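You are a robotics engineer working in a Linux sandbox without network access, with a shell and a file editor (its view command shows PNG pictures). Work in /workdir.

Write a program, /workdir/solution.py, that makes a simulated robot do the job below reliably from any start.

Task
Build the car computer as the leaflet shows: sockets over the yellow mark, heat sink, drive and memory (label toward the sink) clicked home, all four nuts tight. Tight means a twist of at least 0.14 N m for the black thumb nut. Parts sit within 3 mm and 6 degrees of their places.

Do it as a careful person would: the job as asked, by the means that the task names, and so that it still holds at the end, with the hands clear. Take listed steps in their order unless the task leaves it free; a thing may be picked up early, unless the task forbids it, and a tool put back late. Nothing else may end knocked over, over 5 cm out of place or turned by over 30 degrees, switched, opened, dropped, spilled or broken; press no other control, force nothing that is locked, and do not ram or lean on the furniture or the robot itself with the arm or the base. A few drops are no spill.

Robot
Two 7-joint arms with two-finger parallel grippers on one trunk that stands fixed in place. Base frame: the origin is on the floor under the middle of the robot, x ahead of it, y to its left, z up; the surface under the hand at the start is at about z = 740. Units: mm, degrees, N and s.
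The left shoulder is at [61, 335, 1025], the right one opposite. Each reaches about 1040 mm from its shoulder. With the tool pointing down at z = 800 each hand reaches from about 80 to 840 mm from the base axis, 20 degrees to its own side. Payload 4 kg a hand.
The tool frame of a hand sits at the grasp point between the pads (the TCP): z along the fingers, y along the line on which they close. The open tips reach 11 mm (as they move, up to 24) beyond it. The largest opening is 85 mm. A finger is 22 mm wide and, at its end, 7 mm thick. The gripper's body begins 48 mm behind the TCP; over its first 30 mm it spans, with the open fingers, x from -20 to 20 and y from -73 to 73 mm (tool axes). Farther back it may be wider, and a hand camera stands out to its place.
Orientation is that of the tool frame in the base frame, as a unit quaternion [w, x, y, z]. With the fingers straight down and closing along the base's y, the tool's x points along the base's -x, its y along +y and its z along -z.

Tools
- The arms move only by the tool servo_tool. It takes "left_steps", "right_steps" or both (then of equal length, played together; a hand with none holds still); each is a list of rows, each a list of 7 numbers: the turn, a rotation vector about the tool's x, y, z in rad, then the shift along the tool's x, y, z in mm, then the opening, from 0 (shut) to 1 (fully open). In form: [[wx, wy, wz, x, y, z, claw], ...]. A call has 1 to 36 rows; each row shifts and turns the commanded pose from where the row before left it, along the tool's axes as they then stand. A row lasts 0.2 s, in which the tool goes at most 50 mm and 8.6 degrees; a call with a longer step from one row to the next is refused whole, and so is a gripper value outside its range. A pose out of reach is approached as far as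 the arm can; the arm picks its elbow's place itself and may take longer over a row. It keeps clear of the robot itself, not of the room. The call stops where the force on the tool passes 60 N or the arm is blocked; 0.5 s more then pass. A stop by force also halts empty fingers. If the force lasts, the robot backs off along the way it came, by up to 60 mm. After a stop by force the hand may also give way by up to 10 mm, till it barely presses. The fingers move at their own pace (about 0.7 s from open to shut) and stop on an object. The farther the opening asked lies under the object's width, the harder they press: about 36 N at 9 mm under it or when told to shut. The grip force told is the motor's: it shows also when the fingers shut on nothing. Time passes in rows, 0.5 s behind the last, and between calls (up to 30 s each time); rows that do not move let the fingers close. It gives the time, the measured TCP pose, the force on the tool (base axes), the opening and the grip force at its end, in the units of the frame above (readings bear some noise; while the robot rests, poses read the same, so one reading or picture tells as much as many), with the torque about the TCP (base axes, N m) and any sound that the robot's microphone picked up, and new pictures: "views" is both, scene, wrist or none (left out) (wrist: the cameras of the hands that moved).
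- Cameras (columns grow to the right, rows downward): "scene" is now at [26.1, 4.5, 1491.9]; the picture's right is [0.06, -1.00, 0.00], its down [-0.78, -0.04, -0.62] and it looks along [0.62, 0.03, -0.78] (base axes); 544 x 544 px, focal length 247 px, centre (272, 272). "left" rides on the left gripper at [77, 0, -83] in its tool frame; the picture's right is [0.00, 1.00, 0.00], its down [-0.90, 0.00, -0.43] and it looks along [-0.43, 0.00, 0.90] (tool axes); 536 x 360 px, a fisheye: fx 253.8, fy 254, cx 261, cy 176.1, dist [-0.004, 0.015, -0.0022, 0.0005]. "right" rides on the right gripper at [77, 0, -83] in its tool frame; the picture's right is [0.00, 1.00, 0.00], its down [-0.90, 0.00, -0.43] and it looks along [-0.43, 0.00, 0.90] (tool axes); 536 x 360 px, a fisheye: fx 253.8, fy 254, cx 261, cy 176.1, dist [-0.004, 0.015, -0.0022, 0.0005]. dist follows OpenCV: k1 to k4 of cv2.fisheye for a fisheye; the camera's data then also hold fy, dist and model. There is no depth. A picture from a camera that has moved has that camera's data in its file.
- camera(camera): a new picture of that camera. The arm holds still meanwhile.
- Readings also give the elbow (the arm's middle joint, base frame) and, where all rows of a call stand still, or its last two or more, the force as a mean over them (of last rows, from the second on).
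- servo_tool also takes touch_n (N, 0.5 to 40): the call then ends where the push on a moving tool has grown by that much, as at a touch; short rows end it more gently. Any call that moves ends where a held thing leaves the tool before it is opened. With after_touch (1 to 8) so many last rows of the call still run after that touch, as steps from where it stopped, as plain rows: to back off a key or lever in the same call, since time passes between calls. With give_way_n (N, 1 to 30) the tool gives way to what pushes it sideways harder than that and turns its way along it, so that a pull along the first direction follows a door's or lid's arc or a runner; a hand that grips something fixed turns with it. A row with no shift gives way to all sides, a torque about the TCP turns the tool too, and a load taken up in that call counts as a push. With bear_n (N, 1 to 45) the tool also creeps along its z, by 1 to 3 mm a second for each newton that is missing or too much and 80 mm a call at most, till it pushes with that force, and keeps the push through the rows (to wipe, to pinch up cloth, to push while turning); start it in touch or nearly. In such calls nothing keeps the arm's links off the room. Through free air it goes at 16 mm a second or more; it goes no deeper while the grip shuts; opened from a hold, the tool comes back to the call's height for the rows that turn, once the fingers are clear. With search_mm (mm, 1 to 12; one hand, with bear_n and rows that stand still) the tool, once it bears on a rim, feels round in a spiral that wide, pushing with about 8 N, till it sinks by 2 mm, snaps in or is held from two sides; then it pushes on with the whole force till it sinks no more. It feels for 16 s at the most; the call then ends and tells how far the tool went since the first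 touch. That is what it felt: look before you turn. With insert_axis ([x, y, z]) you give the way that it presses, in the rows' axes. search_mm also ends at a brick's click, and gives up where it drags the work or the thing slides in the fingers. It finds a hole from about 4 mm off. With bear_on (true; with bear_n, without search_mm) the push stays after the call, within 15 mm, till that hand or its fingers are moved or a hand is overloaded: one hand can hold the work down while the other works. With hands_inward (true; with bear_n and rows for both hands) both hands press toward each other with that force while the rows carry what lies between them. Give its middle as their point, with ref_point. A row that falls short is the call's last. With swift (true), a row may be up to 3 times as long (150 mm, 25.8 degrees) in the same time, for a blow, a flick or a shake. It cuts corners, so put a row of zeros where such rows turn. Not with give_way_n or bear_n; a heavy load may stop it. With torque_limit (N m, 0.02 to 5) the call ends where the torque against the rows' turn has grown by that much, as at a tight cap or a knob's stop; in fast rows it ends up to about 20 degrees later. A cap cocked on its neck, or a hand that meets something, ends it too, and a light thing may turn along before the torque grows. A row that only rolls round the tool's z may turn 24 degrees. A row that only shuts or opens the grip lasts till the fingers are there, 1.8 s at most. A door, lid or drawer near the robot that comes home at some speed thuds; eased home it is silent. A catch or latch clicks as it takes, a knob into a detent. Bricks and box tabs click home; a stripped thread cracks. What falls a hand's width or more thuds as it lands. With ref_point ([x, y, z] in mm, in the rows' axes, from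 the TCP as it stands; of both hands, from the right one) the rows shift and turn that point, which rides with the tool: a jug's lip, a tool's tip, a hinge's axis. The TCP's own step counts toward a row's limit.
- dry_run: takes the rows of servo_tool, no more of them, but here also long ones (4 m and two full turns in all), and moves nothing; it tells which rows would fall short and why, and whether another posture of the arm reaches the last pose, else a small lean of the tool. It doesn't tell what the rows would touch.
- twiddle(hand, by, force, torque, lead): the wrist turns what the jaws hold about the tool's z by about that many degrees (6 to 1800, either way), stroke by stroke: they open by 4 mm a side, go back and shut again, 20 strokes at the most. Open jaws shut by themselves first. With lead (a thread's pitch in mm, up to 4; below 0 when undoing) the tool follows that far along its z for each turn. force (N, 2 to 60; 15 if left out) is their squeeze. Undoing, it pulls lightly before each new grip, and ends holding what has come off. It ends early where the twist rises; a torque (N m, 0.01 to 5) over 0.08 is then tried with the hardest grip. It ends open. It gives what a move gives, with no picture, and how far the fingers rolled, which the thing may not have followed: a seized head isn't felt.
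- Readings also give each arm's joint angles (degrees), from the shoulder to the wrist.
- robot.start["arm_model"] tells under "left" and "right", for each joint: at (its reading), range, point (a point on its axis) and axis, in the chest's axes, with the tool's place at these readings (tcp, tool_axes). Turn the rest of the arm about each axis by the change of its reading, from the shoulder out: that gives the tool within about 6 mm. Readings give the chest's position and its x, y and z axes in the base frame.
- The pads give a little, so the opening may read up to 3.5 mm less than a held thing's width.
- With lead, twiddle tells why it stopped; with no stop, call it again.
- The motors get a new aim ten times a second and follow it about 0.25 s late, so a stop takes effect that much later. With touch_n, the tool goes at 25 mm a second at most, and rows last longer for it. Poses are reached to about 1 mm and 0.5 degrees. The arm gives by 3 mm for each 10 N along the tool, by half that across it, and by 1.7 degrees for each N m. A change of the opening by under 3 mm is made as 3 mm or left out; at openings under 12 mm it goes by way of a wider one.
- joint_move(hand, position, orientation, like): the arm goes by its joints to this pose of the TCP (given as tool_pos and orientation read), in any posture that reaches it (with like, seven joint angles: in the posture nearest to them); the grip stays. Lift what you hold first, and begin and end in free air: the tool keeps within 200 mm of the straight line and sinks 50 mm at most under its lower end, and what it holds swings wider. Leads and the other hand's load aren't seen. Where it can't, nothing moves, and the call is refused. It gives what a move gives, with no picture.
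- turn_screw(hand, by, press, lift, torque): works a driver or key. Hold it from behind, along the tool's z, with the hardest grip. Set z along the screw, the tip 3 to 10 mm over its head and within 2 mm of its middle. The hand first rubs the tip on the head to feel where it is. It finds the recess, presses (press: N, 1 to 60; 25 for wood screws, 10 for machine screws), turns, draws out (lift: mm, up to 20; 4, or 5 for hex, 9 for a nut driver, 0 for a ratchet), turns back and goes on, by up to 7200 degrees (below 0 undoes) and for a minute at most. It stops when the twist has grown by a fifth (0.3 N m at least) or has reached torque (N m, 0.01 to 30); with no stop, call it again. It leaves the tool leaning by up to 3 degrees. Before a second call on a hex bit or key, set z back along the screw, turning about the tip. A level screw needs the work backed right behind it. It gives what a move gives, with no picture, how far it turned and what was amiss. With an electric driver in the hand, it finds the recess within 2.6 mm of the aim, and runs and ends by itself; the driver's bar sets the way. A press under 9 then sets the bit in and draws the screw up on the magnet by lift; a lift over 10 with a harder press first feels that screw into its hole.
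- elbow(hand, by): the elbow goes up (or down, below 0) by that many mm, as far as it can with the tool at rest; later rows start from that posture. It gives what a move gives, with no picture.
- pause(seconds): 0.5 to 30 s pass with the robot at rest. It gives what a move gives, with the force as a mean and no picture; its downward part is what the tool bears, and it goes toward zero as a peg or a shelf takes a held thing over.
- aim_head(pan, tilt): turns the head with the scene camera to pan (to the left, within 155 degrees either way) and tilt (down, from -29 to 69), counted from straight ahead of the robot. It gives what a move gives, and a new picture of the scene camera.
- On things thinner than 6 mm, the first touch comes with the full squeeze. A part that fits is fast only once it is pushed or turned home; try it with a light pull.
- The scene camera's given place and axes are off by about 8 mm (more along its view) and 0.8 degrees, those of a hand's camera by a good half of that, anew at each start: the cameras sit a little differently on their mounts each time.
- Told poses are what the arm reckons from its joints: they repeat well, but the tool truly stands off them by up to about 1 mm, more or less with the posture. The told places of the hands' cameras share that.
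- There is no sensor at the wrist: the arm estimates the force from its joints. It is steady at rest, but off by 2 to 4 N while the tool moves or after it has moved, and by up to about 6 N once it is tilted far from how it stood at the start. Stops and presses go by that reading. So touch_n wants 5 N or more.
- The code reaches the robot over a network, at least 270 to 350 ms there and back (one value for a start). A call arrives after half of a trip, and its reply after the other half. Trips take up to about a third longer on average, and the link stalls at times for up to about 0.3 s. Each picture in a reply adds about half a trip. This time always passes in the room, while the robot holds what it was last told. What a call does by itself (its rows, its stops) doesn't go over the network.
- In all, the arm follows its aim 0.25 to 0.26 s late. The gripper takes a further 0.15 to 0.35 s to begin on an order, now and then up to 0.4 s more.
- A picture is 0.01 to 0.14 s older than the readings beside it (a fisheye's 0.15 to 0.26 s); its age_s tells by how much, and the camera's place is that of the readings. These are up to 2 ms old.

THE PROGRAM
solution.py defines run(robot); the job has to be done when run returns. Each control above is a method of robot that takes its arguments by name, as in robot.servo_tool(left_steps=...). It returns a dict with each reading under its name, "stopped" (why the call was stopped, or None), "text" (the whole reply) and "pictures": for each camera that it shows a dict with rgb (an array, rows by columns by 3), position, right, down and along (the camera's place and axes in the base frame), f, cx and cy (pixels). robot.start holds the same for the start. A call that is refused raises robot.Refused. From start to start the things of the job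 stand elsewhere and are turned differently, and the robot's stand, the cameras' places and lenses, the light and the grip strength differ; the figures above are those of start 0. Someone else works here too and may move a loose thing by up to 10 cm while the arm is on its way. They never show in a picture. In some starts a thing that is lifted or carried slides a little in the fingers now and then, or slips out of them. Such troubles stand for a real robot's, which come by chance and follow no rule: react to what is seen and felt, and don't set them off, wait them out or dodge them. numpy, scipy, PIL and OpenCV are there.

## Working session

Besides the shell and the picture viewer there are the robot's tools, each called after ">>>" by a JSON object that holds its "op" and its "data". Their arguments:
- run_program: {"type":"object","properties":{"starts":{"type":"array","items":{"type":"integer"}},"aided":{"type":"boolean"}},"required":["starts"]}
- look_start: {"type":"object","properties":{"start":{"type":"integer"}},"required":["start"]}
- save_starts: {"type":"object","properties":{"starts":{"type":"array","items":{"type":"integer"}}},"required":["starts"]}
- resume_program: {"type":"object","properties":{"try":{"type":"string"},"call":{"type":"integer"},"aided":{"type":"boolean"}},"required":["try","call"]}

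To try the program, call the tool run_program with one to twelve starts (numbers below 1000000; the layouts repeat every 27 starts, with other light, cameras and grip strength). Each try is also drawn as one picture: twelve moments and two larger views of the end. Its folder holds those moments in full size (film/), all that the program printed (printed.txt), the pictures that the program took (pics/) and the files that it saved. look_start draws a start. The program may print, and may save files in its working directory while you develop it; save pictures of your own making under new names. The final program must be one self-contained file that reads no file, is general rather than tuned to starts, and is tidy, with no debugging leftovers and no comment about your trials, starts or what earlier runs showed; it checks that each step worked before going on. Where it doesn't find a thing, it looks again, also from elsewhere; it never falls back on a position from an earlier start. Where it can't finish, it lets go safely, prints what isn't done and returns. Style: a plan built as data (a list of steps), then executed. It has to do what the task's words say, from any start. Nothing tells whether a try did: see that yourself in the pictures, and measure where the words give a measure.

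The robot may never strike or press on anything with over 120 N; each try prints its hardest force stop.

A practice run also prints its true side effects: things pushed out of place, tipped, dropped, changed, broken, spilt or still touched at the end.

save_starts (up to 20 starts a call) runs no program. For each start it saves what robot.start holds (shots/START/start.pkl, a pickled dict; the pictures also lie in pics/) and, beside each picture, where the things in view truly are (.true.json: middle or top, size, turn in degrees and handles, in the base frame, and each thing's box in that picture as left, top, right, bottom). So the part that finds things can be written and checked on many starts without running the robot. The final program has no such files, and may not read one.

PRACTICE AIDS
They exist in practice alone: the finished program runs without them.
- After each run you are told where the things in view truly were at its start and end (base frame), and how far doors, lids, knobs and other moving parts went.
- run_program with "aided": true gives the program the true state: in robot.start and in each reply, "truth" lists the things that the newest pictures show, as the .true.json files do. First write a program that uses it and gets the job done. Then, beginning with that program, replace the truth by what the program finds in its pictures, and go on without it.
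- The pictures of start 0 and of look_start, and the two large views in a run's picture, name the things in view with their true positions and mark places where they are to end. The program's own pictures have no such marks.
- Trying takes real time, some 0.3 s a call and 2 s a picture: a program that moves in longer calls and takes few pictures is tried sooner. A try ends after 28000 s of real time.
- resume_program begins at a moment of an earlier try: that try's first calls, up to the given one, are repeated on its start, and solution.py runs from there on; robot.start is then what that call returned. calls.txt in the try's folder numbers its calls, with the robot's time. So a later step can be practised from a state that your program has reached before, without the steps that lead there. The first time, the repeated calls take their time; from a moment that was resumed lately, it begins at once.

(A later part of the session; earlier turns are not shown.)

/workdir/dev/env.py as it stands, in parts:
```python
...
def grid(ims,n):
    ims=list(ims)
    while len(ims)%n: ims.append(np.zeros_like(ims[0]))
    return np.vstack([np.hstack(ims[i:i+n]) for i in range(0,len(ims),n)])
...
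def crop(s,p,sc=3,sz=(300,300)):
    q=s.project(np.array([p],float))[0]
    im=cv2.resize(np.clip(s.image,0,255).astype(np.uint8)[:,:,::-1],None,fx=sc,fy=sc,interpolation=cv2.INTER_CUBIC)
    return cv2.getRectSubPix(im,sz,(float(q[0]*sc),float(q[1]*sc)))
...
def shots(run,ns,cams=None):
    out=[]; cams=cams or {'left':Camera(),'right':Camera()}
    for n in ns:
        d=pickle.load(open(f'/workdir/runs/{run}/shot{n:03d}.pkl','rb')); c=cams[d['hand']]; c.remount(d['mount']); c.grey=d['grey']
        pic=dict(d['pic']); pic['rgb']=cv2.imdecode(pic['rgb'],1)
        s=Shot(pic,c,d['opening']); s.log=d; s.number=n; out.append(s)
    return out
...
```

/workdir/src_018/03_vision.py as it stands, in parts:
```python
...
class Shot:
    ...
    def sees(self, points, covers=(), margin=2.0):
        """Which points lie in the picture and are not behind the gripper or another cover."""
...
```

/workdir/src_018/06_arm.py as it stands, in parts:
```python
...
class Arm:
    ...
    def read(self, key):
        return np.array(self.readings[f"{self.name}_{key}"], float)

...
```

```bash
cd /workdir && cat dev/hooks.py dev/drops.py dev/starts.py dev/mk.sh dev/sum.sh dev/env.py dev/sub.py dev/stock_off.py dev/kin_off.py dev/fall_off.py; nproc; ls runs
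```

```text
# ======== development hooks (not part of the program) ========
import pickle, time, traceback, json
np.set_printoptions(suppress=True, linewidth=200, precision=1)
_D = dict(n=0, shot=0, job=None, truth={}, events=[])
_NAMES={'work board':'grey work board','base plate':'computer base plate','main board':'main board','top plate':'top plate with fan','heat sink':'blue heat sink','memory card':'blue memory card','flash drive':'red flash drive','spacer':'brass spacer','thumb nut':'black thumb nut'}
def _t():
    return _D['job'].arms[0].readings.get('t', 0) if _D['job'] else 0
import builtins
_file = open('log.txt', 'w')
def _log(*a):
    builtins.print(f"[{_D['n']}|{_t():.0f}]", *a, flush=True, file=_file)
def print(*a):
    _log('!!', *a); builtins.print(*[str(x)[-300:] for x in a])
def _p(pose):
    return f"({pose[0,3]:.1f},{pose[1,3]:.1f},{pose[2,3]:.1f} y{heading(pose[:3,0]):.1f} t{tilt_of(pose):.1f})"
def _vs(th):
    T = _D['truth'].get(_NAMES[th.kind.name])
    if not T: return ''
    cs = corners_of(th.kind.solids); c = apply(th.pose, (cs.min(0)+cs.max(0))/2)
    t = min(T, key=lambda t: np.linalg.norm(t['centre'][:2]-c[:2])); d = c-t['centre']
    return f" vs[{d[0]:.0f},{d[1]:.0f},{d[2]:.0f} y{t['yaw']} T{t['tilt']}]"
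def _th(th):
    return f"{th.kind.name}{_p(th.pose)} m{th.match:.2f}{_vs(th)}"
def _wrap(owner, name, after=None, before=None):
    old = getattr(owner, name) if not isinstance(owner, dict) else owner[name]
    def new(*a, **k):
        c = time.process_time()
        if before: before(*a, **k)
        r = old(*a, **k)
        if after: after(r, time.process_time()-c, *a, **k)
        return r
    if isinstance(owner, dict): owner[name] = new
    else: setattr(owner, name, new)
def _init(r, c, job, robot):
    _D['job'] = job; _truth(robot.start)
def _truth(reply):
    if reply.get('truth'):
        by = {}
        for t in reply['truth']:
            if 'centre' in t: by.setdefault(t['name'], []).append(t)
        _D['truth'].update(by)
_wrap(Job, '__init__', _init)
def _call(r, c, arm, control, **k):
    _D['n'] += 1; _truth(r)
    if control == 'camera':
        pic = dict(r['pictures'][arm.name]); _D['pic'] = pic
        return
    opts = {a: b for a, b in k.items() if a not in ('views', 'hand', 'insert_axis', 'like', 'position', 'orientation') and not a.endswith('_steps')}
    heard = [l for l in r['text'].splitlines() if l.startswith(('heard', 'fingers rolled', 'sank', 'search'))]
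    rows = len(k.get(arm.name+'_steps', ()))
    st = (r['stopped'] or '').replace('the force on the tool changed by as much as was asked', 'TOUCH')[:110]
    lean = angle_between(-UP, arm.pose[:3, 2])
    if opts or st or heard or arm.load or arm.read('elbow')[2] < 1150 or arm.lowest(arm.pose) < ROOF-1 or _D.get('all'):
        _log(f"  {arm.name[0]} {control[:5]} {rows}", *(f"{a}={b}" for a, b in opts.items()), arm.pose[:3, 3], f"j{arm.read('joint angles')[4:].round()} l{lean:.0f} e{arm.read('elbow')[2]:.0f} F", arm.read('ft_force'), f"w{arm.opening:.1f}", st, *heard)
    if 'search_mm' in k or (st and 'TOUCH' not in st and control != 'twiddle'): _log('     TEXT', arm.read('joint angles'), [l for l in r['text'].splitlines() if not l.startswith(('left_', 'right_', 'chest', 'head', 't:', 'stopped'))])
_wrap(Arm, 'call', _call)
def _look(shot, c, arm):
    pic = _D['pic']; shot.number = _D['shot']; _D['shot'] += 1
    pic['rgb'] = cv2.imencode('.png', np.asarray(pic['rgb'], np.uint8))[1]
    B = _D['job'].bench
    pickle.dump(dict(pic=pic, hand=arm.name, mount=arm.camera.mount, grey=arm.camera.grey, opening=arm.opening, call=_D['n'], t=_t(), truth=_D['truth'],
                     things=[(t.kind.name, t.pose, t.fitted, t.match) for t in B.things], cloth=B.cloth, load=arm.load and arm.load.kind.name, held=arm.held), open(f"shot{shot.number:03d}.pkl", 'wb'))
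_wrap(Arm, 'look', _look)
def _nums(shots): return ','.join(str(getattr(s, 'number', '?')) for s in shots)
_last = {}
_wrap(globals(), 'fit', lambda r, c, *a, **k: _last.update(fit=r))
def _measure(r, c, job, thing, shots, *a, **k):
    old = _last['old']; pose, share = _last['fit']
    _log(f" measure #{_nums(shots)} {thing.kind.name} {r} share {share:.2f} moved", pose[:3, 3]-old[:3, 3], f"{gap(old, pose)[1]:.1f}deg ->", _p(pose), _vs(thing))
_wrap(Job, 'measure', _measure, lambda job, thing, *a, **k: _last.update(old=thing.pose.copy()))
def _hold(r, c, job, way, shot):
    d = inverse(_last['held']) @ way.arm.held; e = way.grasp.pose @ way.arm.held
    _log(f" hold #{shot.number} share {_last['fit'][1]:.2f} change", d[:3, 3], rotation_vector(d[:3, :3]), 'total', e[:3, 3], rotation_vector(e[:3, :3]), _vs(way.thing))
_wrap(Job, 'check_hold', _hold, lambda job, way, shot: _last.update(held=way.arm.held.copy()))
def _stock(r, c, bench, shots, *a, **k):
    _log(f"stock #{shots[0].number}-{shots[-1].number} cpu {c:.0f} cloth {len(bench.cloth)}")
    for t in bench.things: _log('      ', _th(t))
_wrap(Bench, 'take_stock', _stock)
_wrap(Bench, 'refresh', lambda r, c, b, shots, *a: _log(f" refresh #{_nums(shots)} cpu {c:.1f}", *map(_th, r), '| loose', {k.name[:2]: len(b.loose(k)) for k in (SINK, SPACER, NUT)}))
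_wrap(Bench, 'find_again', lambda r, c, b, shots: _log(f" find_again #{_nums(shots)}", r, _th(b.the(BASE))))
_wrap(globals(), 'calibrate', lambda r, c, things, shots: _log(f"calibrate #{_nums(shots)} share {r[1]:.2f} cpu {c:.0f}", np.array2string(shots[0].camera.mount, precision=2), _p(r[0][0])))
def _way(way):
    ln = [angle_between(-UP, (p@way.grasp.pose)[:3, 2]) for p in (way.start, way.goal)]
    return f"{way.arm.name} {way.thing.kind.name} cost {way.cost:.0f} {_p(way.start)} -> {_p(way.goal)} lean {ln[0]:.0f},{ln[1]:.0f} grasp {way.grasp.pose[:3,3]}"
_wrap(Planner, 'route', lambda r, c, *a: _log(f" route final={r[1]} cpu {c:.1f}"))
_wrap(Job, 'pick', None, lambda job, way: _log(' PICK', _way(way)))
_wrap(Job, 'bring', lambda r, c, job, way, step: _log(' home', r[:3, 3]))
_wrap(Bench, 'height_in', lambda r, c, b, kind, seat, shots: _log(f" height_in #{_nums(shots)} {kind.name} {r if r is None else round(r, 1)} share {_last['fit'][1]:.2f}", _vs(Thing(kind, b.place(seat)))))
_wrap(Arm, 'swing_elbow', lambda r, c, arm, path: _log(f" swing {arm.name} cpu {c:.1f}", _last['ja'], '->', arm.read('joint angles')), lambda arm, path: _last.update(ja=arm.read('joint angles')))
_wrap(Job, 'recover', None, lambda job: _log(' recover'))
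_wrap(globals(), 'carry_out', lambda r, c, job, step: _log(f"=== {step.name} {'done' if r else 'FAILED'} cpu {c:.0f}"), lambda job, step: _log('=== begin', step.name))
_glide = Arm.glide
_D['drops'] = {}
_rng = np.random.default_rng(0)
def _dropping(arm, path):
    todo = arm.load and _D['drops'].get(arm.load.kind.name)
    if not todo or len(path) < 8 or arm.lowest(path[len(path)//2]) < ROOF - 25 or _D.get('once') is arm.load:
        return _glide(arm, path)
    share, tilt = todo.pop(0)
    if share is None:
        _D['once'] = arm.load
        return _glide(arm, path)
    high = [k for k, p in enumerate(path) if arm.lowest(p) > ROOF - 25]
    k = high[int(share * (len(high) - 1))]
    _glide(arm, path[:k + 1])
    if tilt:
        over = frame(arm.aim[:3, 3], spin(spin(UP, _rng.uniform(0, 360))[:, 0], tilt) @ arm.aim[:3, :3])
        arm.move(arm.within_reach(raised(over, 10)), speed=20)
    thing, arm.load = arm.load, None
    arm.grip(arm.opening + 8); arm.grip(0)
    _log(' DROPPED', thing.kind.name, thing.middle)
    thing.lose()
    raise Trouble('dropped on purpose')
Arm.glide = _dropping
_run = run
def _dog(*a):
    raise RuntimeError('watchdog')
def run(robot):
    import signal
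    try:
        signal.signal(signal.SIGVTALRM, _dog); signal.setitimer(signal.ITIMER_VIRTUAL, 900)
        signal.signal(signal.SIGALRM, _dog); signal.setitimer(signal.ITIMER_REAL, 7000)
    except Exception as e:
        print('no watchdog', e)
    try:
        n = min(_STARTS, key=lambda n: math.dist(_STARTS[n], [*robot.start['left_tool_pos'], *robot.start['right_tool_pos']])) if '_STARTS' in globals() else None
        if '_DROPS' in globals() and n in _DROPS:
            _D['drops'], last = _DROPS[n]; _log('start', n, _DROPS[n])
            del PLAN[[s.name for s in PLAN].index(last) + 1:]
            if n in globals().get('_FLIP', ()):
                PLAN[4] = PLAN[4]._replace(seat=Seat(BOARD, flat(0, -33, 2, 180), 7))
        _run(robot)
    except Exception:
        print(traceback.format_exc())
    import resource
    _log('END cpu', round(time.process_time()), 'MB', resource.getrusage(0).ru_maxrss//1024)
_DROPS = {
 24: ({'flash drive': [(0.1, 0), (None, 0), (0.9, 20)]}, 'memory'),
 0: ({'memory card': [(0.1, 0)]}, 'memory'),
 16: ({'memory card': [(0.6, 15)]}, 'memory'),
 12: ({'main board': [(0.1, 0)], 'spacer': [(0.9, 10), (0.5, 20)], 'top plate': [(0.2, 0)], 'thumb nut': [(0.95, 10), (0.7, 20)]}, 'nut 1'),
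}
_FLIP = [16]
_STARTS = {0: [443.3, 125.1, 1096.6, 413.1, -201.6, 1084.9], 1: [445.7, 112.4, 1086.9, 506.0, -370.3, 1004.8], 2: [408.7, 212.1, 1094.5, 482.8, -250.0, 1069.7], 3: [523.8, 145.8, 1025.2, 468.7, -275.8, 1090.1], 4: [459.0, 30.9, 993.7, 458.9, -291.4, 1038.6], 5: [444.3, 117.5, 1044.4, 489.6, -236.6, 991.3], 6: [528.9, 125.2, 1007.4, 489.0, -237.2, 1071.2], 7: [510.2, 188.1, 1046.1, 483.1, -249.6, 1019.3], 8: [486.8, 241.8, 1064.1, 418.0, -191.4, 1084.7], 9: [515.5, 171.0, 1043.4, 407.5, -212.5, 1094.5], 10: [526.0, 137.6, 996.0, 488.1, -239.2, 998.5], 11: [508.9, 191.9, 1051.2, 483.6, -247.7, 1068.5], 12: [434.6, 148.9, 1056.6, 483.0, -249.8, 1068.8], 13: [498.0, 216.4, 997.5, 471.8, -270.7, 1022.8], 14: [510.8, 184.6, 1011.8, 484.3, -246.5, 992.8], 15: [514.4, 176.1, 991.6, 477.5, -259.7, 1075.3], 16: [501.5, 209.2, 1059.2, 504.3, -202.4, 1043.8], 17: [417.2, 193.8, 1076.0, 470.7, -271.8, 1033.3], 18: [502.8, 204.3, 992.2, 491.1, -232.2, 1036.1], 19: [519.0, 161.4, 1019.5, 500.5, -212.0, 1055.8], 20: [449.5, 96.1, 1071.1, 501.0, -211.6, 1061.4], 21: [444.5, 117.8, 1051.7, 480.0, -255.5, 1063.5], 22: [519.1, 161.2, 990.0, 515.5, -355.5, 993.3], 23: [535.5, 93.4, 1005.7, 466.4, -279.4, 1035.4], 24: [419.1, 190.4, 1089.1, 476.2, -263.6, 1082.8], 25: [375.1, 28.0, 1054.5, 473.6, -410.9, 1013.8], 26: [517.0, 167.7, 1036.2, 485.3, -243.6, 1008.9]}
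#!/bin/bash
# usage: mk.sh experiment.py
cat /workdir/src/*.py $1 > /workdir/solution.py; python3 -m py_compile /workdir/solution.py; date
#!/bin/bash
# summary of a run's logs
for d in /workdir/runs/$1*; do echo "## $(basename $d)"; grep -E '!!|FAILED|END|find_again| False |elbow|left the tool|blocked|force on' $d/log.txt | cut -c1-${2:-170}; done
import glob,pickle,sys,os
_ns=globals()
for _f in sorted(glob.glob('/workdir/src/*.py')):
    exec(compile(open(_f).read(),_f,'exec'),_ns)
def draw(shot,items,scale=3,crop=None,reach=1.5,flip=False):
    im=cv2.resize(np.clip(shot.image,0,255).astype(np.uint8)[:,:,::-1],None,fx=scale,fy=scale,interpolation=cv2.INTER_CUBIC)
    allp=[]
    for solids,pose in items:
        eye=shot.pose[:3,3]
        pts=np.concatenate([p[0] for s in solids if s.tint for p in s.outline(apply(inverse(pose),eye))])
        w=apply(pose,pts); k=~hidden(solids,pose,eye,w,-.15); w=w[k]; vis=shot.sees(w)
        for p,v in zip(shot.project(w),vis):
            q=(p+.5)*scale-.5; allp.append(q)
            if abs(q).max()<1e4: cv2.circle(im,(int(round(q[0]*16)),int(round(q[1]*16))),14,(0,255,255) if v else (255,0,255),-1,cv2.LINE_AA,4)
    if crop:
        allp=np.array(allp); c=(allp.min(0)+allp.max(0))/2
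        im=cv2.getRectSubPix(im,(crop[0],crop[1]),(float(c[0]),float(c[1])))
    return im
def grid(ims,n):
    ims=list(ims)
    while len(ims)%n: ims.append(np.zeros_like(ims[0]))
    return np.vstack([np.hstack(ims[i:i+n]) for i in range(0,len(ims),n)])
def load(run,pat='*'):
    out=[]; cams={'left':Camera(),'right':Camera()}
    for f in sorted(glob.glob(f'/workdir/runs/{run}/shot{pat}.pkl')):
        d=pickle.load(open(f,'rb')); c=cams[d['hand']]; c.remount(d['mount'])
        if 'grey' in d: c.grey=d['grey']
        s=Shot(d['pic'],c,d['opening']); s.log=d; out.append(s)
    return out
def show(s,scale=3,crop=(400,400),raw=False):
    items=[(globals()[n],p) for n,p in s.log['items']]
    if not items: return cv2.resize(np.clip(s.image,0,255).astype(np.uint8)[:,88:448,::-1],crop,interpolation=cv2.INTER_CUBIC)
    return draw(s,items,scale,crop)
def loadcal(r):
    M=pickle.load(open('/workdir/dev/mounts.pkl','rb'))[r]; S=load(r)
    for h in ('left','right'):
        C=[s for s in S if s.log['hand']==h and s.log['tag']=='survey']; C[0].camera.remount(M[h]); C[0].camera.balance(C)
    return S,pickle.load(open(f'/workdir/runs/{r}/truth.pkl','rb')),M
RUNS=[os.path.basename(d) for d in sorted(glob.glob('/workdir/runs/01[12]_start*'))]
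def crop(s,p,sc=3,sz=(300,300)):
    q=s.project(np.array([p],float))[0]
    im=cv2.resize(np.clip(s.image,0,255).astype(np.uint8)[:,:,::-1],None,fx=sc,fy=sc,interpolation=cv2.INTER_CUBIC)
    return cv2.getRectSubPix(im,sz,(float(q[0]*sc),float(q[1]*sc)))
np.set_printoptions(suppress=True,linewidth=200)
import time
NAMES={'work board':'grey work board','base plate':'computer base plate','main board':'main board','top plate':'top plate with fan','heat sink':'blue heat sink','memory card':'blue memory card','flash drive':'red flash drive','spacer':'brass spacer','thumb nut':'black thumb nut'}
def versus(th,T):
    c=apply(th.pose,(corners_of(th.kind.solids).min(0)+corners_of(th.kind.solids).max(0))/2); tt=[t for t in T if t['name']==NAMES[th.kind.name]]
    t=min(tt,key=lambda t:np.linalg.norm(t['centre'][:2]-c[:2])) if tt else None
    if t is None or np.linalg.norm(t['centre'][:2]-c[:2])>15: return f"{th.match:.2f}({c[0]:.0f},{c[1]:.0f})"
    d=c-t['centre']; o=f"{th.match:.2f}[{d[0]:.0f},{d[1]:.0f},{d[2]:.0f}"
    if t['tilt'] or tilt_of(th.pose)>2: o+=f" T{tilt_of(th.pose):.0f}/{t['tilt']}"
    per={'heat sink':90,'top plate':180,'flash drive':180}.get(th.kind.name,360)
    if th.kind.name not in('spacer','thumb nut'):
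        e=(heading(th.pose[:3,0])-t['yaw']-90+per/2)%per-per/2
        if abs(e)>1.5: o+=f" y{e:.0f}"
    return o+']'
KN={k.name:k for k in (WORK,*KINDS)}
def shots(run,ns,cams=None):
    out=[]; cams=cams or {'left':Camera(),'right':Camera()}
    for n in ns:
        d=pickle.load(open(f'/workdir/runs/{run}/shot{n:03d}.pkl','rb')); c=cams[d['hand']]; c.remount(d['mount']); c.grey=d['grey']
        pic=dict(d['pic']); pic['rgb']=cv2.imdecode(pic['rgb'],1)
        s=Shot(pic,c,d['opening']); s.log=d; s.number=n; out.append(s)
    return out
def bench_of(s):
    B=Bench(); B.cloth=s.log['cloth']
    for k,p,f,m in s.log['things']:
        t=Thing(KN[k],p,m); t.fitted=f; B.things.append(t)
    return B
def raw(s,sc=1): return cv2.resize(np.clip(s.image,0,255).astype(np.uint8)[:,:,::-1],None,fx=sc,fy=sc,interpolation=cv2.INTER_CUBIC)
def sub(f,a,b):
    import glob
    p=glob.glob('/workdir/src/'+f+'*')[0] if not f.startswith('/') else f
    s=open(p).read(); assert s.count(a)==1,(f,s.count(a),a); open(p,'w').write(s.replace(a,b))
def between(f,a,b,new):
    import glob
    p=glob.glob('/workdir/src/'+f+'*')[0]; s=open(p).read(); i=s.index(a); j=s.index(b,i+1) if b else len(s); open(p,'w').write(s[:i]+new+s[j:])
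exec(open('/workdir/dev/env.py').read())
up='-u' in sys.argv
for run in [a for a in sys.argv[1:] if a[0]!='-']:
    cams={'left':Camera(),'right':Camera()}
    S=shots(run,range(12),cams); C=shots(run,range(12,26),cams); L=shots(run,[26],cams)[0]
    for h,c in cams.items():
        last=[pickle.load(open(f,'rb')) for f in sorted(glob.glob(f'/workdir/runs/{run}/shot0[2-9]*.pkl'))[6:]]
        d=[d for d in last if d['hand']==h]
        if d: c.remount(d[0]['mount'])
        c.balance([s for s in S if s.log['hand']==h])
    T=[t for v in L.log['truth'].values() for t in v]
    B=Bench(); t0=time.time()
    if up: B.upset=set(KINDS)
    B.take_stock(S,[BASE]); o=[versus(B.the(BASE),T)]
    B.refresh(C[7:],B.the(BASE).middle,20,BASE); B.take_stock(S,known=B.loose(BASE))
    print(run[4:],o[0],'|',*(t.kind.name[:2]+versus(t,T) for t in B.things),f'{time.time()-t0:.0f}s',flush=True)
"""Runs the whole plan on a kinematic stand-in: reports elbow-wall room and joint-limit margins."""
exec(open('/workdir/dev/plan_off.py').read().split("if __name__")[0])
class Kin:
    class Refused(Exception): pass
    def __init__(s,n):
        s.start=pickle.load(open(f'/workdir/shots/{n}/start.pkl','rb'))
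        s.L={h:Linkage(s.start['arm_model'][h],s.start['chest position']) for h in('left','right')}
        s.q={h:np.array(s.start[h+'_joint angles'],float) for h in s.L}
        s.cmd={h:s.L[h].chain(s.q[h])[1] for h in s.L}; s.w={h:85. for h in s.L}; s.want=None
        s.start=dict(s.start); s.start.update(s.reply()); s.minroom=999; s.minlim=999; s.rows=0; s.swings=0; s.ev=[]; s.tag=''; s.lowel=9999; s.worst=''
    def reply(s,stopped=None,text=''):
        r=dict(stopped=stopped,text=text)
        for h in s.L:
            P,T,_=s.L[h].chain(s.q[h]); x,y,z,w=Rotation.from_matrix(T[:3,:3]).as_quat()
            r.update({h+'_tool_pos':T[:3,3].tolist(),h+'_orientation':[w,x,y,z],h+'_joint angles':s.q[h].tolist(),h+'_grip_width':s.w[h],h+'_ft_force':[0,0,0],h+'_elbow':P[3].tolist()})
        return r
    def check(s,h):
        P=s.L[h].chain(s.q[h])[0]; room=s.walls.clearance(P[3])-ELBOW_RADIUS
        if room<s.minroom: s.minroom=room; s.worst=s.tag
        s.lowel=min(s.lowel,P[3][2]); s.j6=min(getattr(s,'j6',99),s.q[h][5])
        lim=(s.L[h].limits-abs(s.q[h]))
        if lim.min()<1 and (not s.ev or s.ev[-1]!=(s.tag,h[0],int(lim.argmin())+1)): s.ev.append((s.tag,h[0],int(lim.argmin())+1))
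        s.minlim=min(s.minlim,lim.min())
    def servo_tool(s,left_steps=None,right_steps=None,**o):
        h='left' if left_steps else 'right'
        for r in left_steps or right_steps:
            assert np.linalg.norm(r[3:6])<=50 and np.degrees(np.linalg.norm(r[:3]))<=8.6,r
            s.cmd[h]=s.cmd[h]@frame(r[3:6],rotation(np.degrees(r[:3]))); s.rows+=1
            s.q[h]=s.L[h].toward(s.q[h],s.cmd[h]); s.check(h); s.w[h]=max(r[6]*85,s.want or 0) if r[6]==0 else r[6]*85
        return s.reply(text='heard: snap' if 'bear_n' in o else '')
    def joint_move(s,hand,like,**k):
        s.q[hand]=np.array(like); s.check(hand); s.swings+=1; s.cmd[hand]=s.L[hand].chain(s.q[hand])[1]; return s.reply()
    def twiddle(s,hand,**k):
        s.q[hand]=s.q[hand].copy(); s.q[hand][6]=s.rng.choice([172,-172,100,20]); s.cmd[hand]=s.L[hand].chain(s.q[hand])[1]; s.w[hand]=30
        return s.reply('torque','fingers rolled: 10')
def trial(n,verbose=False):
    truth=scene(n).bench; r=Kin(n); r.walls=truth.walls(); r.rng=np.random.default_rng(n); job=Job(r); out=[]
    Arm.look=lambda a: 'shot'; Camera.balance=lambda *a: None
    Job.measure=lambda *a,**k: True; Job.check_hold=lambda *a: None
    Bench.height_in=lambda *a: 0.
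    def stock(b,*a,**k): b.things=truth.things
    Bench.take_stock=stock
    Bench.refresh=lambda b,shots,c,rad,kind: b.loose(kind)
    missed=[]; v=job.view
    def view(arm,*a):
        try: return v(arm,*a)
        except Blocked as e: missed.append(r.tag[:7]+':'+str(e)[4:5]+str(e)[-5:]); raise
    job.view=view
    p=job.pick
    def pick(way): r.want=way.grasp.width; p(way)
    job.pick=pick
    globals()['calibrate']=lambda things,shots: ([things[0][1]],1.)
    def press(a,force,**o):
        a.clicked=True
    Arm.press=press
    Job.set_on=lambda j,way,seat: (j.enter(way,seat,2),setattr(way.arm,'load',None),way.arm.grip(31))
    for st in PLAN:
        r.tag=st.name
        for job.attempt in range(3):
            try: 
                if job.attempt: job.sits=lambda *a: False
                job.attempt=0; st.action(job,st); break
            except Trouble as e: out.append(f'{st.name}: {e}'); job.recover()
        job.__dict__.pop('sits',None)
    print(n,f'room {r.minroom:.0f} ({r.worst}) lim {r.minlim:.0f} j6 {r.j6:.0f} elbow {r.lowel:.0f} rows {r.rows} swings {r.swings}',r.ev[:4],'missed',missed,out,flush=True)
if __name__=='__main__':
    for n in map(int,sys.argv[1:]) if sys.argv[1:] else range(27): trial(n)
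exec(open('/workdir/dev/plan_off.py').read().split("if __name__")[0])
name=sys.argv[1]; rng=np.random.default_rng(int(sys.argv[2]) if len(sys.argv)>2 else 0)
K=globals()[name]; st=[s for s in PLAN if s.kind is K][0]; fails=0
for i in range(14):
    job=scene([7,0,12,24,16][i%5]); B=job.bench; P=job.planner; B.the(BASE).fitted=True
    for s in PLAN[2:PLAN.index(st)]:
        t=B.loose(s.kind)[0]; t.pose=B.place(s.seat); t.fitted=True
    th=B.loose(K)[0]; spots=B.level_spots(K.size+15); spots=spots[(spots[:,0]>400)&(spots[:,0]<680)&(abs(spots[:,1])<300)]
    for _ in range(100):
        sp=spots[rng.integers(len(spots))]
        if min(o.distance(sp[None]+5*UP)[0] for o in B.others(th,B.the(WORK)))>K.size+5: break
    tum=[t for t in K.tumbles if lies_flat(t)]; R=tum[rng.integers(len(tum))][:3,:3]
    th.pose=K.resting(R,sp); o=f"{sp.round()} up{th.pose[2,:3].round()} z-head {heading(th.pose[:3,2]):.0f}: "; t0=time.time()
    try:
        for k in range(5):
            way,fin=P.route(th,st.seat); th.pose=way.goal
            ln=[angle_between(-UP,(p@way.grasp.pose)[:3,2]) for p in (way.start,way.goal)]
            o+=f"{way.arm.name[0].upper()}{way.cost:.0f} w{way.grasp.width}({ln[0]:.0f},{ln[1]:.0f}) "
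            if fin: break
    except Trouble: o+='FAIL'; fails+=1
    print(o,f'{time.time()-t0:.0f}s',flush=True)
print(name,'fails',fails)
2
002_start1
004_start3
005_start1
006_start3
007_start3
008_start7
009_start7
010_start7
011_start1
011_start2
011_start20
011_start3
011_start4
011_start8
012_start1
012_start3
012_start7
013_start7
014_start1
014_start15
014_start20
014_start23
014_start3
014_start4
014_start5
014_start7
014_start8
015_start4
016_start0
016_start12
016_start15
016_start20
016_start23
016_start24
016_start5
016_start7
016_start8
017_start15
017_start7
018_start0
018_start1
018_start12
018_start16
018_start20
018_start23
018_start24
018_start3
018_start5
```

```bash
cd /workdir && grep -nE "refresh|PICK|!!|DROPPED|stock|memory card|height_in" runs/018_start0/log.txt | sed -n '8,70p' | cut -c1-220; echo; grep -nE "refresh|PICK|!!|DROPPED|stock #|height_in" runs/018_start16/log.txt | sed -n '10,40p' | cut -c1-220
```

```text
52:[109|197]  height_in #31,32 main board 0.4 share 0.72  vs[1,-1,-2 y-90.0 T0]
55:[115|206]  refresh #33,34 cpu 2.4 heat sink(607.4,345.7,739.0 y3.0 t0.4) m1.16 vs[1,-0,-1 y-87.0 T0] | loose {'he': 1, 'sp': 4, 'th': 4}
57:[115|206]  PICK left heat sink cost 4 (607.4,345.7,739.0 y-177.0 t0.4) -> (639.7,37.9,770.9 y-89.9 t0.0) lean 0,0 grasp [ 0.   0.  30.6]
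81:[139|251]  refresh #38,39 cpu 0.7 flash drive(559.7,267.0,752.2 y0.4 t0.1) m1.13 vs[2,0,-1 y-90.0 T0] | loose {'he': 0, 'sp': 4, 'th': 4}
83:[139|251]  PICK left flash drive cost 4 (559.7,267.0,752.2 y0.4 t0.1) -> (640.7,-10.6,770.1 y0.2 t0.0) lean 0,0 grasp [ 0.   0.  43.4]
104:[160|287]  refresh #43,44 cpu 1.2 memory card(619.5,267.4,751.7 y0.7 t0.8) m1.38 vs[2,0,-1 y-90.0 T0] | loose {'he': 0, 'sp': 4, 'th': 4}
106:[160|287]  PICK left memory card cost 22 (619.5,267.4,751.7 y0.7 t0.8) -> (680.3,22.4,769.1 y0.3 t0.0) lean 1,0 grasp [ 0.   0.  42.3]
108:[162|294]  measure #45 memory card True share 0.23 moved [-0. -0. -0.] 0.1deg -> (619.5,267.4,751.7 y0.9 t0.8)  vs[2,0,-1 y-90.0 T0]
115:[169|305]  DROPPED memory card [621.  267.7 865.9]
116:[169|305] !! memory: dropped on purpose
119:[175|313]  height_in #46,47 memory card None share 0.47  vs[77,-243,25 y-89.0 T109]
120:[184|331]  height_in #46,47,48,49,50 memory card None share 0.33  vs[77,-243,25 y-89.0 T109]
121:[199|360]  refresh #51,52,53,54,55 cpu 6.3 memory card(619.3,265.3,761.2 y-179.3 t107.0) m1.30 vs[2,0,-2 y-89.0 T109] | loose {'he': 0, 'sp': 4, 'th': 4}
123:[199|360]  PICK left memory card cost 111 (619.3,265.3,761.2 y-179.3 t107.0) -> (450.1,36.9,741.9 y-48.4 t90.0) lean 18,1 grasp [15.9 -0.  11.3]
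127:[205|378]  measure #56 memory card True share 0.64 moved [ 0.2 -0.1  0.6] 0.9deg -> (619.5,265.2,761.8 y-178.5 t106.8)  vs[2,-0,-2 y-89.0 T109]
144:[226|413]  refresh #58,59 cpu 4.6 memory card(469.3,67.9,741.1 y163.8 t90.1) m1.18 vs[5,4,-1 y150.0 T90] | loose {'he': 0, 'sp': 4, 'th': 4}
146:[226|413]  PICK right memory card cost 97 (469.3,67.9,741.1 y163.8 t90.1) -> (459.2,140.5,741.9 y161.6 t90.0) lean 1,1 grasp [15.9 -0.  11.3]
148:[229|425]  measure #60 memory card True share 0.65 moved [-2.   0.3  0.1] 0.1deg -> (467.3,68.2,741.2 y161.3 t90.1)  vs[3,4,-1 y150.0 T90]
161:[248|455]  refresh #62,63 cpu 3.0 memory card(461.4,141.1,740.8 y-177.6 t90.0) m1.19 vs[2,5,-1 y-180.0 T90] | loose {'he': 0, 'sp': 4, 'th': 4}
163:[248|455]  PICK left memory card cost 96 (461.4,141.1,740.8 y-177.6 t90.0) -> (619.4,267.2,753.0 y-0.1 t0.0) lean 62,28 grasp [16.4 -0.  31.8]
165:[250|464]  measure #64 memory card True share 0.64 moved [-0.4  1.1  0. ] 0.0deg -> (461.1,142.2,740.8 y-179.9 t90.0)  vs[1,6,-1 y-180.0 T90]
191:[274|502]  refresh #67,68 cpu 2.8 memory card(623.9,266.3,752.1 y-1.3 t0.3) m1.15 vs[2,0,-7 y90.0 T180] | loose {'he': 0, 'sp': 4, 'th': 4}
193:[274|502]  PICK left memory card cost 22 (623.9,266.3,752.1 y-1.3 t0.3) -> (680.5,22.1,769.1 y0.3 t0.0) lean 0,0 grasp [ 0.   0.  42.3]
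195:[276|510]  measure #69 memory card True share 0.37 moved [ 0.7 -0.  -0. ] 0.0deg -> (624.6,266.3,752.1 y-1.3 t0.3)  vs[3,0,-7 y90.0 T180]
223:[300|556] !! memory: the memory card did not click
227:[308|568]  height_in #72,73 memory card None share 0.38  vs[-41,1,30 y90.0 T90]
228:[317|586]  height_in #72,73,74,75,76 memory card None share 0.23  vs[-41,1,30 y90.0 T90]
229:[323|597]  refresh #77,78 cpu 5.4 | loose {'he': 0, 'sp': 4, 'th': 4}
230:[332|620]  refresh #77,78,79,80,81 cpu 8.7 | loose {'he': 0, 'sp': 4, 'th': 5}
231:[369|673] stock #82-93 cpu 12 cloth 0
238:[369|673]        memory card(683.2,-14.5,777.3 y135.0 t87.7) m0.56 vs[-24,-35,24 y90.0 T90]
247:[375|694]  refresh #94,95 cpu 5.6 | loose {'he': 0, 'sp': 4, 'th': 4}
248:[384|717]  refresh #94,95,96,97,98 cpu 6.5 | loose {'he': 0, 'sp': 4, 'th': 4}
249:[422|770] stock #99-110 cpu 12 cloth 2
256:[422|770]        memory card(686.7,45.6,777.5 y173.7 t70.5) m0.62 vs[-21,25,28 y90.0 T90]
265:[429|794]  refresh #111,112 cpu 4.8 | loose {'he': 0, 'sp': 4, 'th': 4}
266:[438|817]  refresh #111,112,113,114,115 cpu 6.6 | loose {'he': 0, 'sp': 4, 'th': 4}
267:[475|866] stock #116-127 cpu 15 cloth 0
274:[475|866]        memory card(687.1,9.7,782.5 y-34.1 t91.8) m0.58 vs[-20,-13,28 y90.0 T90]
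283:[482|892]  refresh #128,129 cpu 5.0 | loose {'he': 0, 'sp': 4, 'th': 4}
284:[491|915]  refresh #128,129,130,131,132 cpu 6.2 | loose {'he': 0, 'sp': 4, 'th': 4}
285:[528|966] stock #133-144 cpu 12 cloth 5
292:[528|966]        memory card(699.5,7.9,751.1 y0.5 t0.1) m0.61 vs[-23,-13,12 y90.0 T90]
301:[535|989]  refresh #145,146 cpu 7.1 | loose {'he': 0, 'sp': 4, 'th': 4}
302:[544|1014]  refresh #145,146,147,148,149 cpu 8.0 | loose {'he': 0, 'sp': 4, 'th': 4}
303:[581|1068] stock #150-161 cpu 16 cloth 4
310:[581|1068]        memory card(687.5,46.3,779.4 y163.6 t70.4) m0.57 vs[-20,26,30 y90.0 T90]
319:[588|1095]  refresh #162,163 cpu 7.6 | loose {'he': 0, 'sp': 4, 'th': 4}
320:[597|1121]  refresh #162,163,164,165,166 cpu 10.5 | loose {'he': 0, 'sp': 4, 'th': 4}
321:[634|1175] stock #167-178 cpu 14 cloth 3
336:[634|1175] !! memory: no loose memory card is to be seen
339:[641|1200]  height_in #179,180 memory card None share 0.33  vs[-41,1,30 y90.0 T90]
340:[650|1218]  height_in #179,180,181,182,183 memory card None share 0.26  vs[-41,1,30 y90.0 T90]
341:[687|1263] stock #184-195 cpu 17 cloth 2
348:[687|1263]        memory card(699.3,1.6,750.4 y0.7 t0.2) m0.65 vs[-23,-19,11 y90.0 T90]
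357:[694|1291]  refresh #196,197 cpu 6.2 memory card(686.1,0.1,766.3 y-178.9 t65.3) m0.86 vs[-22,-21,18 y90.0 T90] | loose {'he': 0, 'sp': 4, 'th': 4}
358:[703|1315]  refresh #196,197,198,199,200 cpu 7.7 | loose {'he': 0, 'sp': 4, 'th': 4}
359:[740|1367] stock #201-212 cpu 14 cloth 3
366:[740|1367]        memory card(543.4,-250.1,754.3 y-5.1 t90.1) m0.62 vs[-173,-285,0 y90.0 T90]
375:[746|1389]  refresh #213,214 cpu 3.6 | loose {'he': 0, 'sp': 4, 'th': 4}
376:[755|1411]  refresh #213,214,215,216,217 cpu 8.9 | loose {'he': 0, 'sp': 5, 'th': 4}
377:[793|1466] stock #218-229 cpu 15 cloth 4
384:[793|1466]        memory card(685.9,1.1,769.3 y-78.9 t89.9) m0.59 vs[-21,-20,15 y90.0 T90]

81:[137|258]  PICK left flash drive cost 5 (514.2,255.2,752.4 y-0.2 t0.1) -> (595.7,-22.5,769.6 y-180.0 t0.0) lean 0,0 grasp [ 0.   0.  43.4]
103:[159|300]  refresh #43,44 cpu 0.7 memory card(573.4,255.7,747.6 y0.3 t0.4) m1.33 vs[-1,-1,-5 y-90.0 T0] | loose {'he': 0, 'sp': 4, 'th': 4}
105:[159|300]  PICK left memory card cost 15 (573.4,255.7,747.6 y0.3 t0.4) -> (636.7,10.2,768.7 y-0.4 t0.0) lean 0,0 grasp [ 0.   0.  42.3]
115:[169|319]  DROPPED memory card [613.5 114.8 877. ]
116:[169|319] !! memory: dropped on purpose
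119:[175|328]  height_in #46,47 memory card None share 0.48  vs[88,-102,27 y-151.0 T83]
120:[184|346]  height_in #46,47,48,49,50 memory card None share 0.34  vs[88,-102,27 y-151.0 T83]
121:[199|376]  refresh #51,52,53,54,55 cpu 8.4 | loose {'he': 0, 'sp': 4, 'th': 4}
122:[236|432] stock #56-67 cpu 16 cloth 4
138:[243|459]  refresh #68,69 cpu 5.3 memory card(638.3,-25.1,768.8 y142.5 t90.0) m0.93 vs[105,-138,12 y-151.0 T83] | loose {'he': 0, 'sp': 4, 'th': 4}
139:[252|483]  refresh #68,69,70,71,72 cpu 8.6 | loose {'he': 0, 'sp': 5, 'th': 4}
140:[259|505]  refresh #73,74 cpu 4.0 | loose {'he': 0, 'sp': 5, 'th': 4}
141:[268|528]  refresh #73,74,75,76,77 cpu 8.6 | loose {'he': 0, 'sp': 5, 'th': 4}
142:[306|586] stock #78-89 cpu 14 cloth 0
158:[313|612]  refresh #90,91 cpu 4.8 memory card(638.5,-33.3,768.8 y77.7 t90.0) m0.84 vs[105,-146,12 y-151.0 T83] | loose {'he': 0, 'sp': 4, 'th': 4}
159:[322|635]  refresh #90,91,92,93,94 cpu 7.6 | loose {'he': 0, 'sp': 4, 'th': 4}
160:[329|656]  refresh #95,96 cpu 4.7 memory card(639.0,-31.4,768.8 y56.0 t90.0) m0.82 vs[106,-144,12 y-151.0 T83] | loose {'he': 0, 'sp': 4, 'th': 4}
161:[329|656] !! memory: no grasp leads from the memory card to its place
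164:[336|673]  height_in #97,98 memory card None share 0.25  vs[88,-102,27 y-151.0 T83]
165:[345|692]  height_in #97,98,99,100,101 memory card None share 0.24  vs[88,-102,27 y-151.0 T83]
166:[352|705]  refresh #102,103 cpu 4.8 | loose {'he': 0, 'sp': 4, 'th': 4}
167:[361|728]  refresh #102,103,104,105,106 cpu 7.9 | loose {'he': 0, 'sp': 4, 'th': 4}
168:[399|785] stock #107-118 cpu 13 cloth 0
183:[399|785] !! memory: no loose memory card is to be seen
186:[406|810]  height_in #119,120 memory card None share 0.32  vs[88,-102,27 y-151.0 T83]
187:[415|829]  height_in #119,120,121,122,123 memory card None share 0.25  vs[88,-102,27 y-151.0 T83]
188:[452|875] stock #124-135 cpu 13 cloth 0
204:[458|897]  refresh #136,137 cpu 3.0 | loose {'he': 0, 'sp': 4, 'th': 4}
205:[467|919]  refresh #136,137,138,139,140 cpu 11.4 | loose {'he': 0, 'sp': 4, 'th': 4}
206:[505|980] stock #141-152 cpu 13 cloth 0
222:[511|1001]  refresh #153,154 cpu 3.9 | loose {'he': 0, 'sp': 4, 'th': 4}
```

```bash
cd /workdir && grep -E "memory card" runs/018_start0/printed.txt | tail -3 | cut -c1-200; cat > /tmp/v.py <<'E'
exec(open('/workdir/dev/env.py').read())
ims=[]
for run,ns in (('018_start0',[43,44,51,52,58,59,62,63,67,68,72,73,94,95]),('018_start16',[56,57,58,59,60,61,62,63,64,65,66,67])):
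    for s in shots(run,ns):
        t=s.log['truth']['blue memory card'][0]
        if run.endswith('16') and not s.sees(np.array([t['centre']]))[0]: continue
        im=crop(s,t['centre'],2,(280,230)); cv2.putText(im,f"{run[-2:]} {s.number}",(3,14),0,0.5,(0,255,255)); ims.append(im)
cv2.imwrite('/tmp/cards.png',grid(ims[:20],5))
E
python3 /tmp/v.py
```

```text
memory: the fingers did not close on the memory card as they should
memory: the memory card is no longer where it was seen
memory: the fingers did not close on the memory card as they should
```

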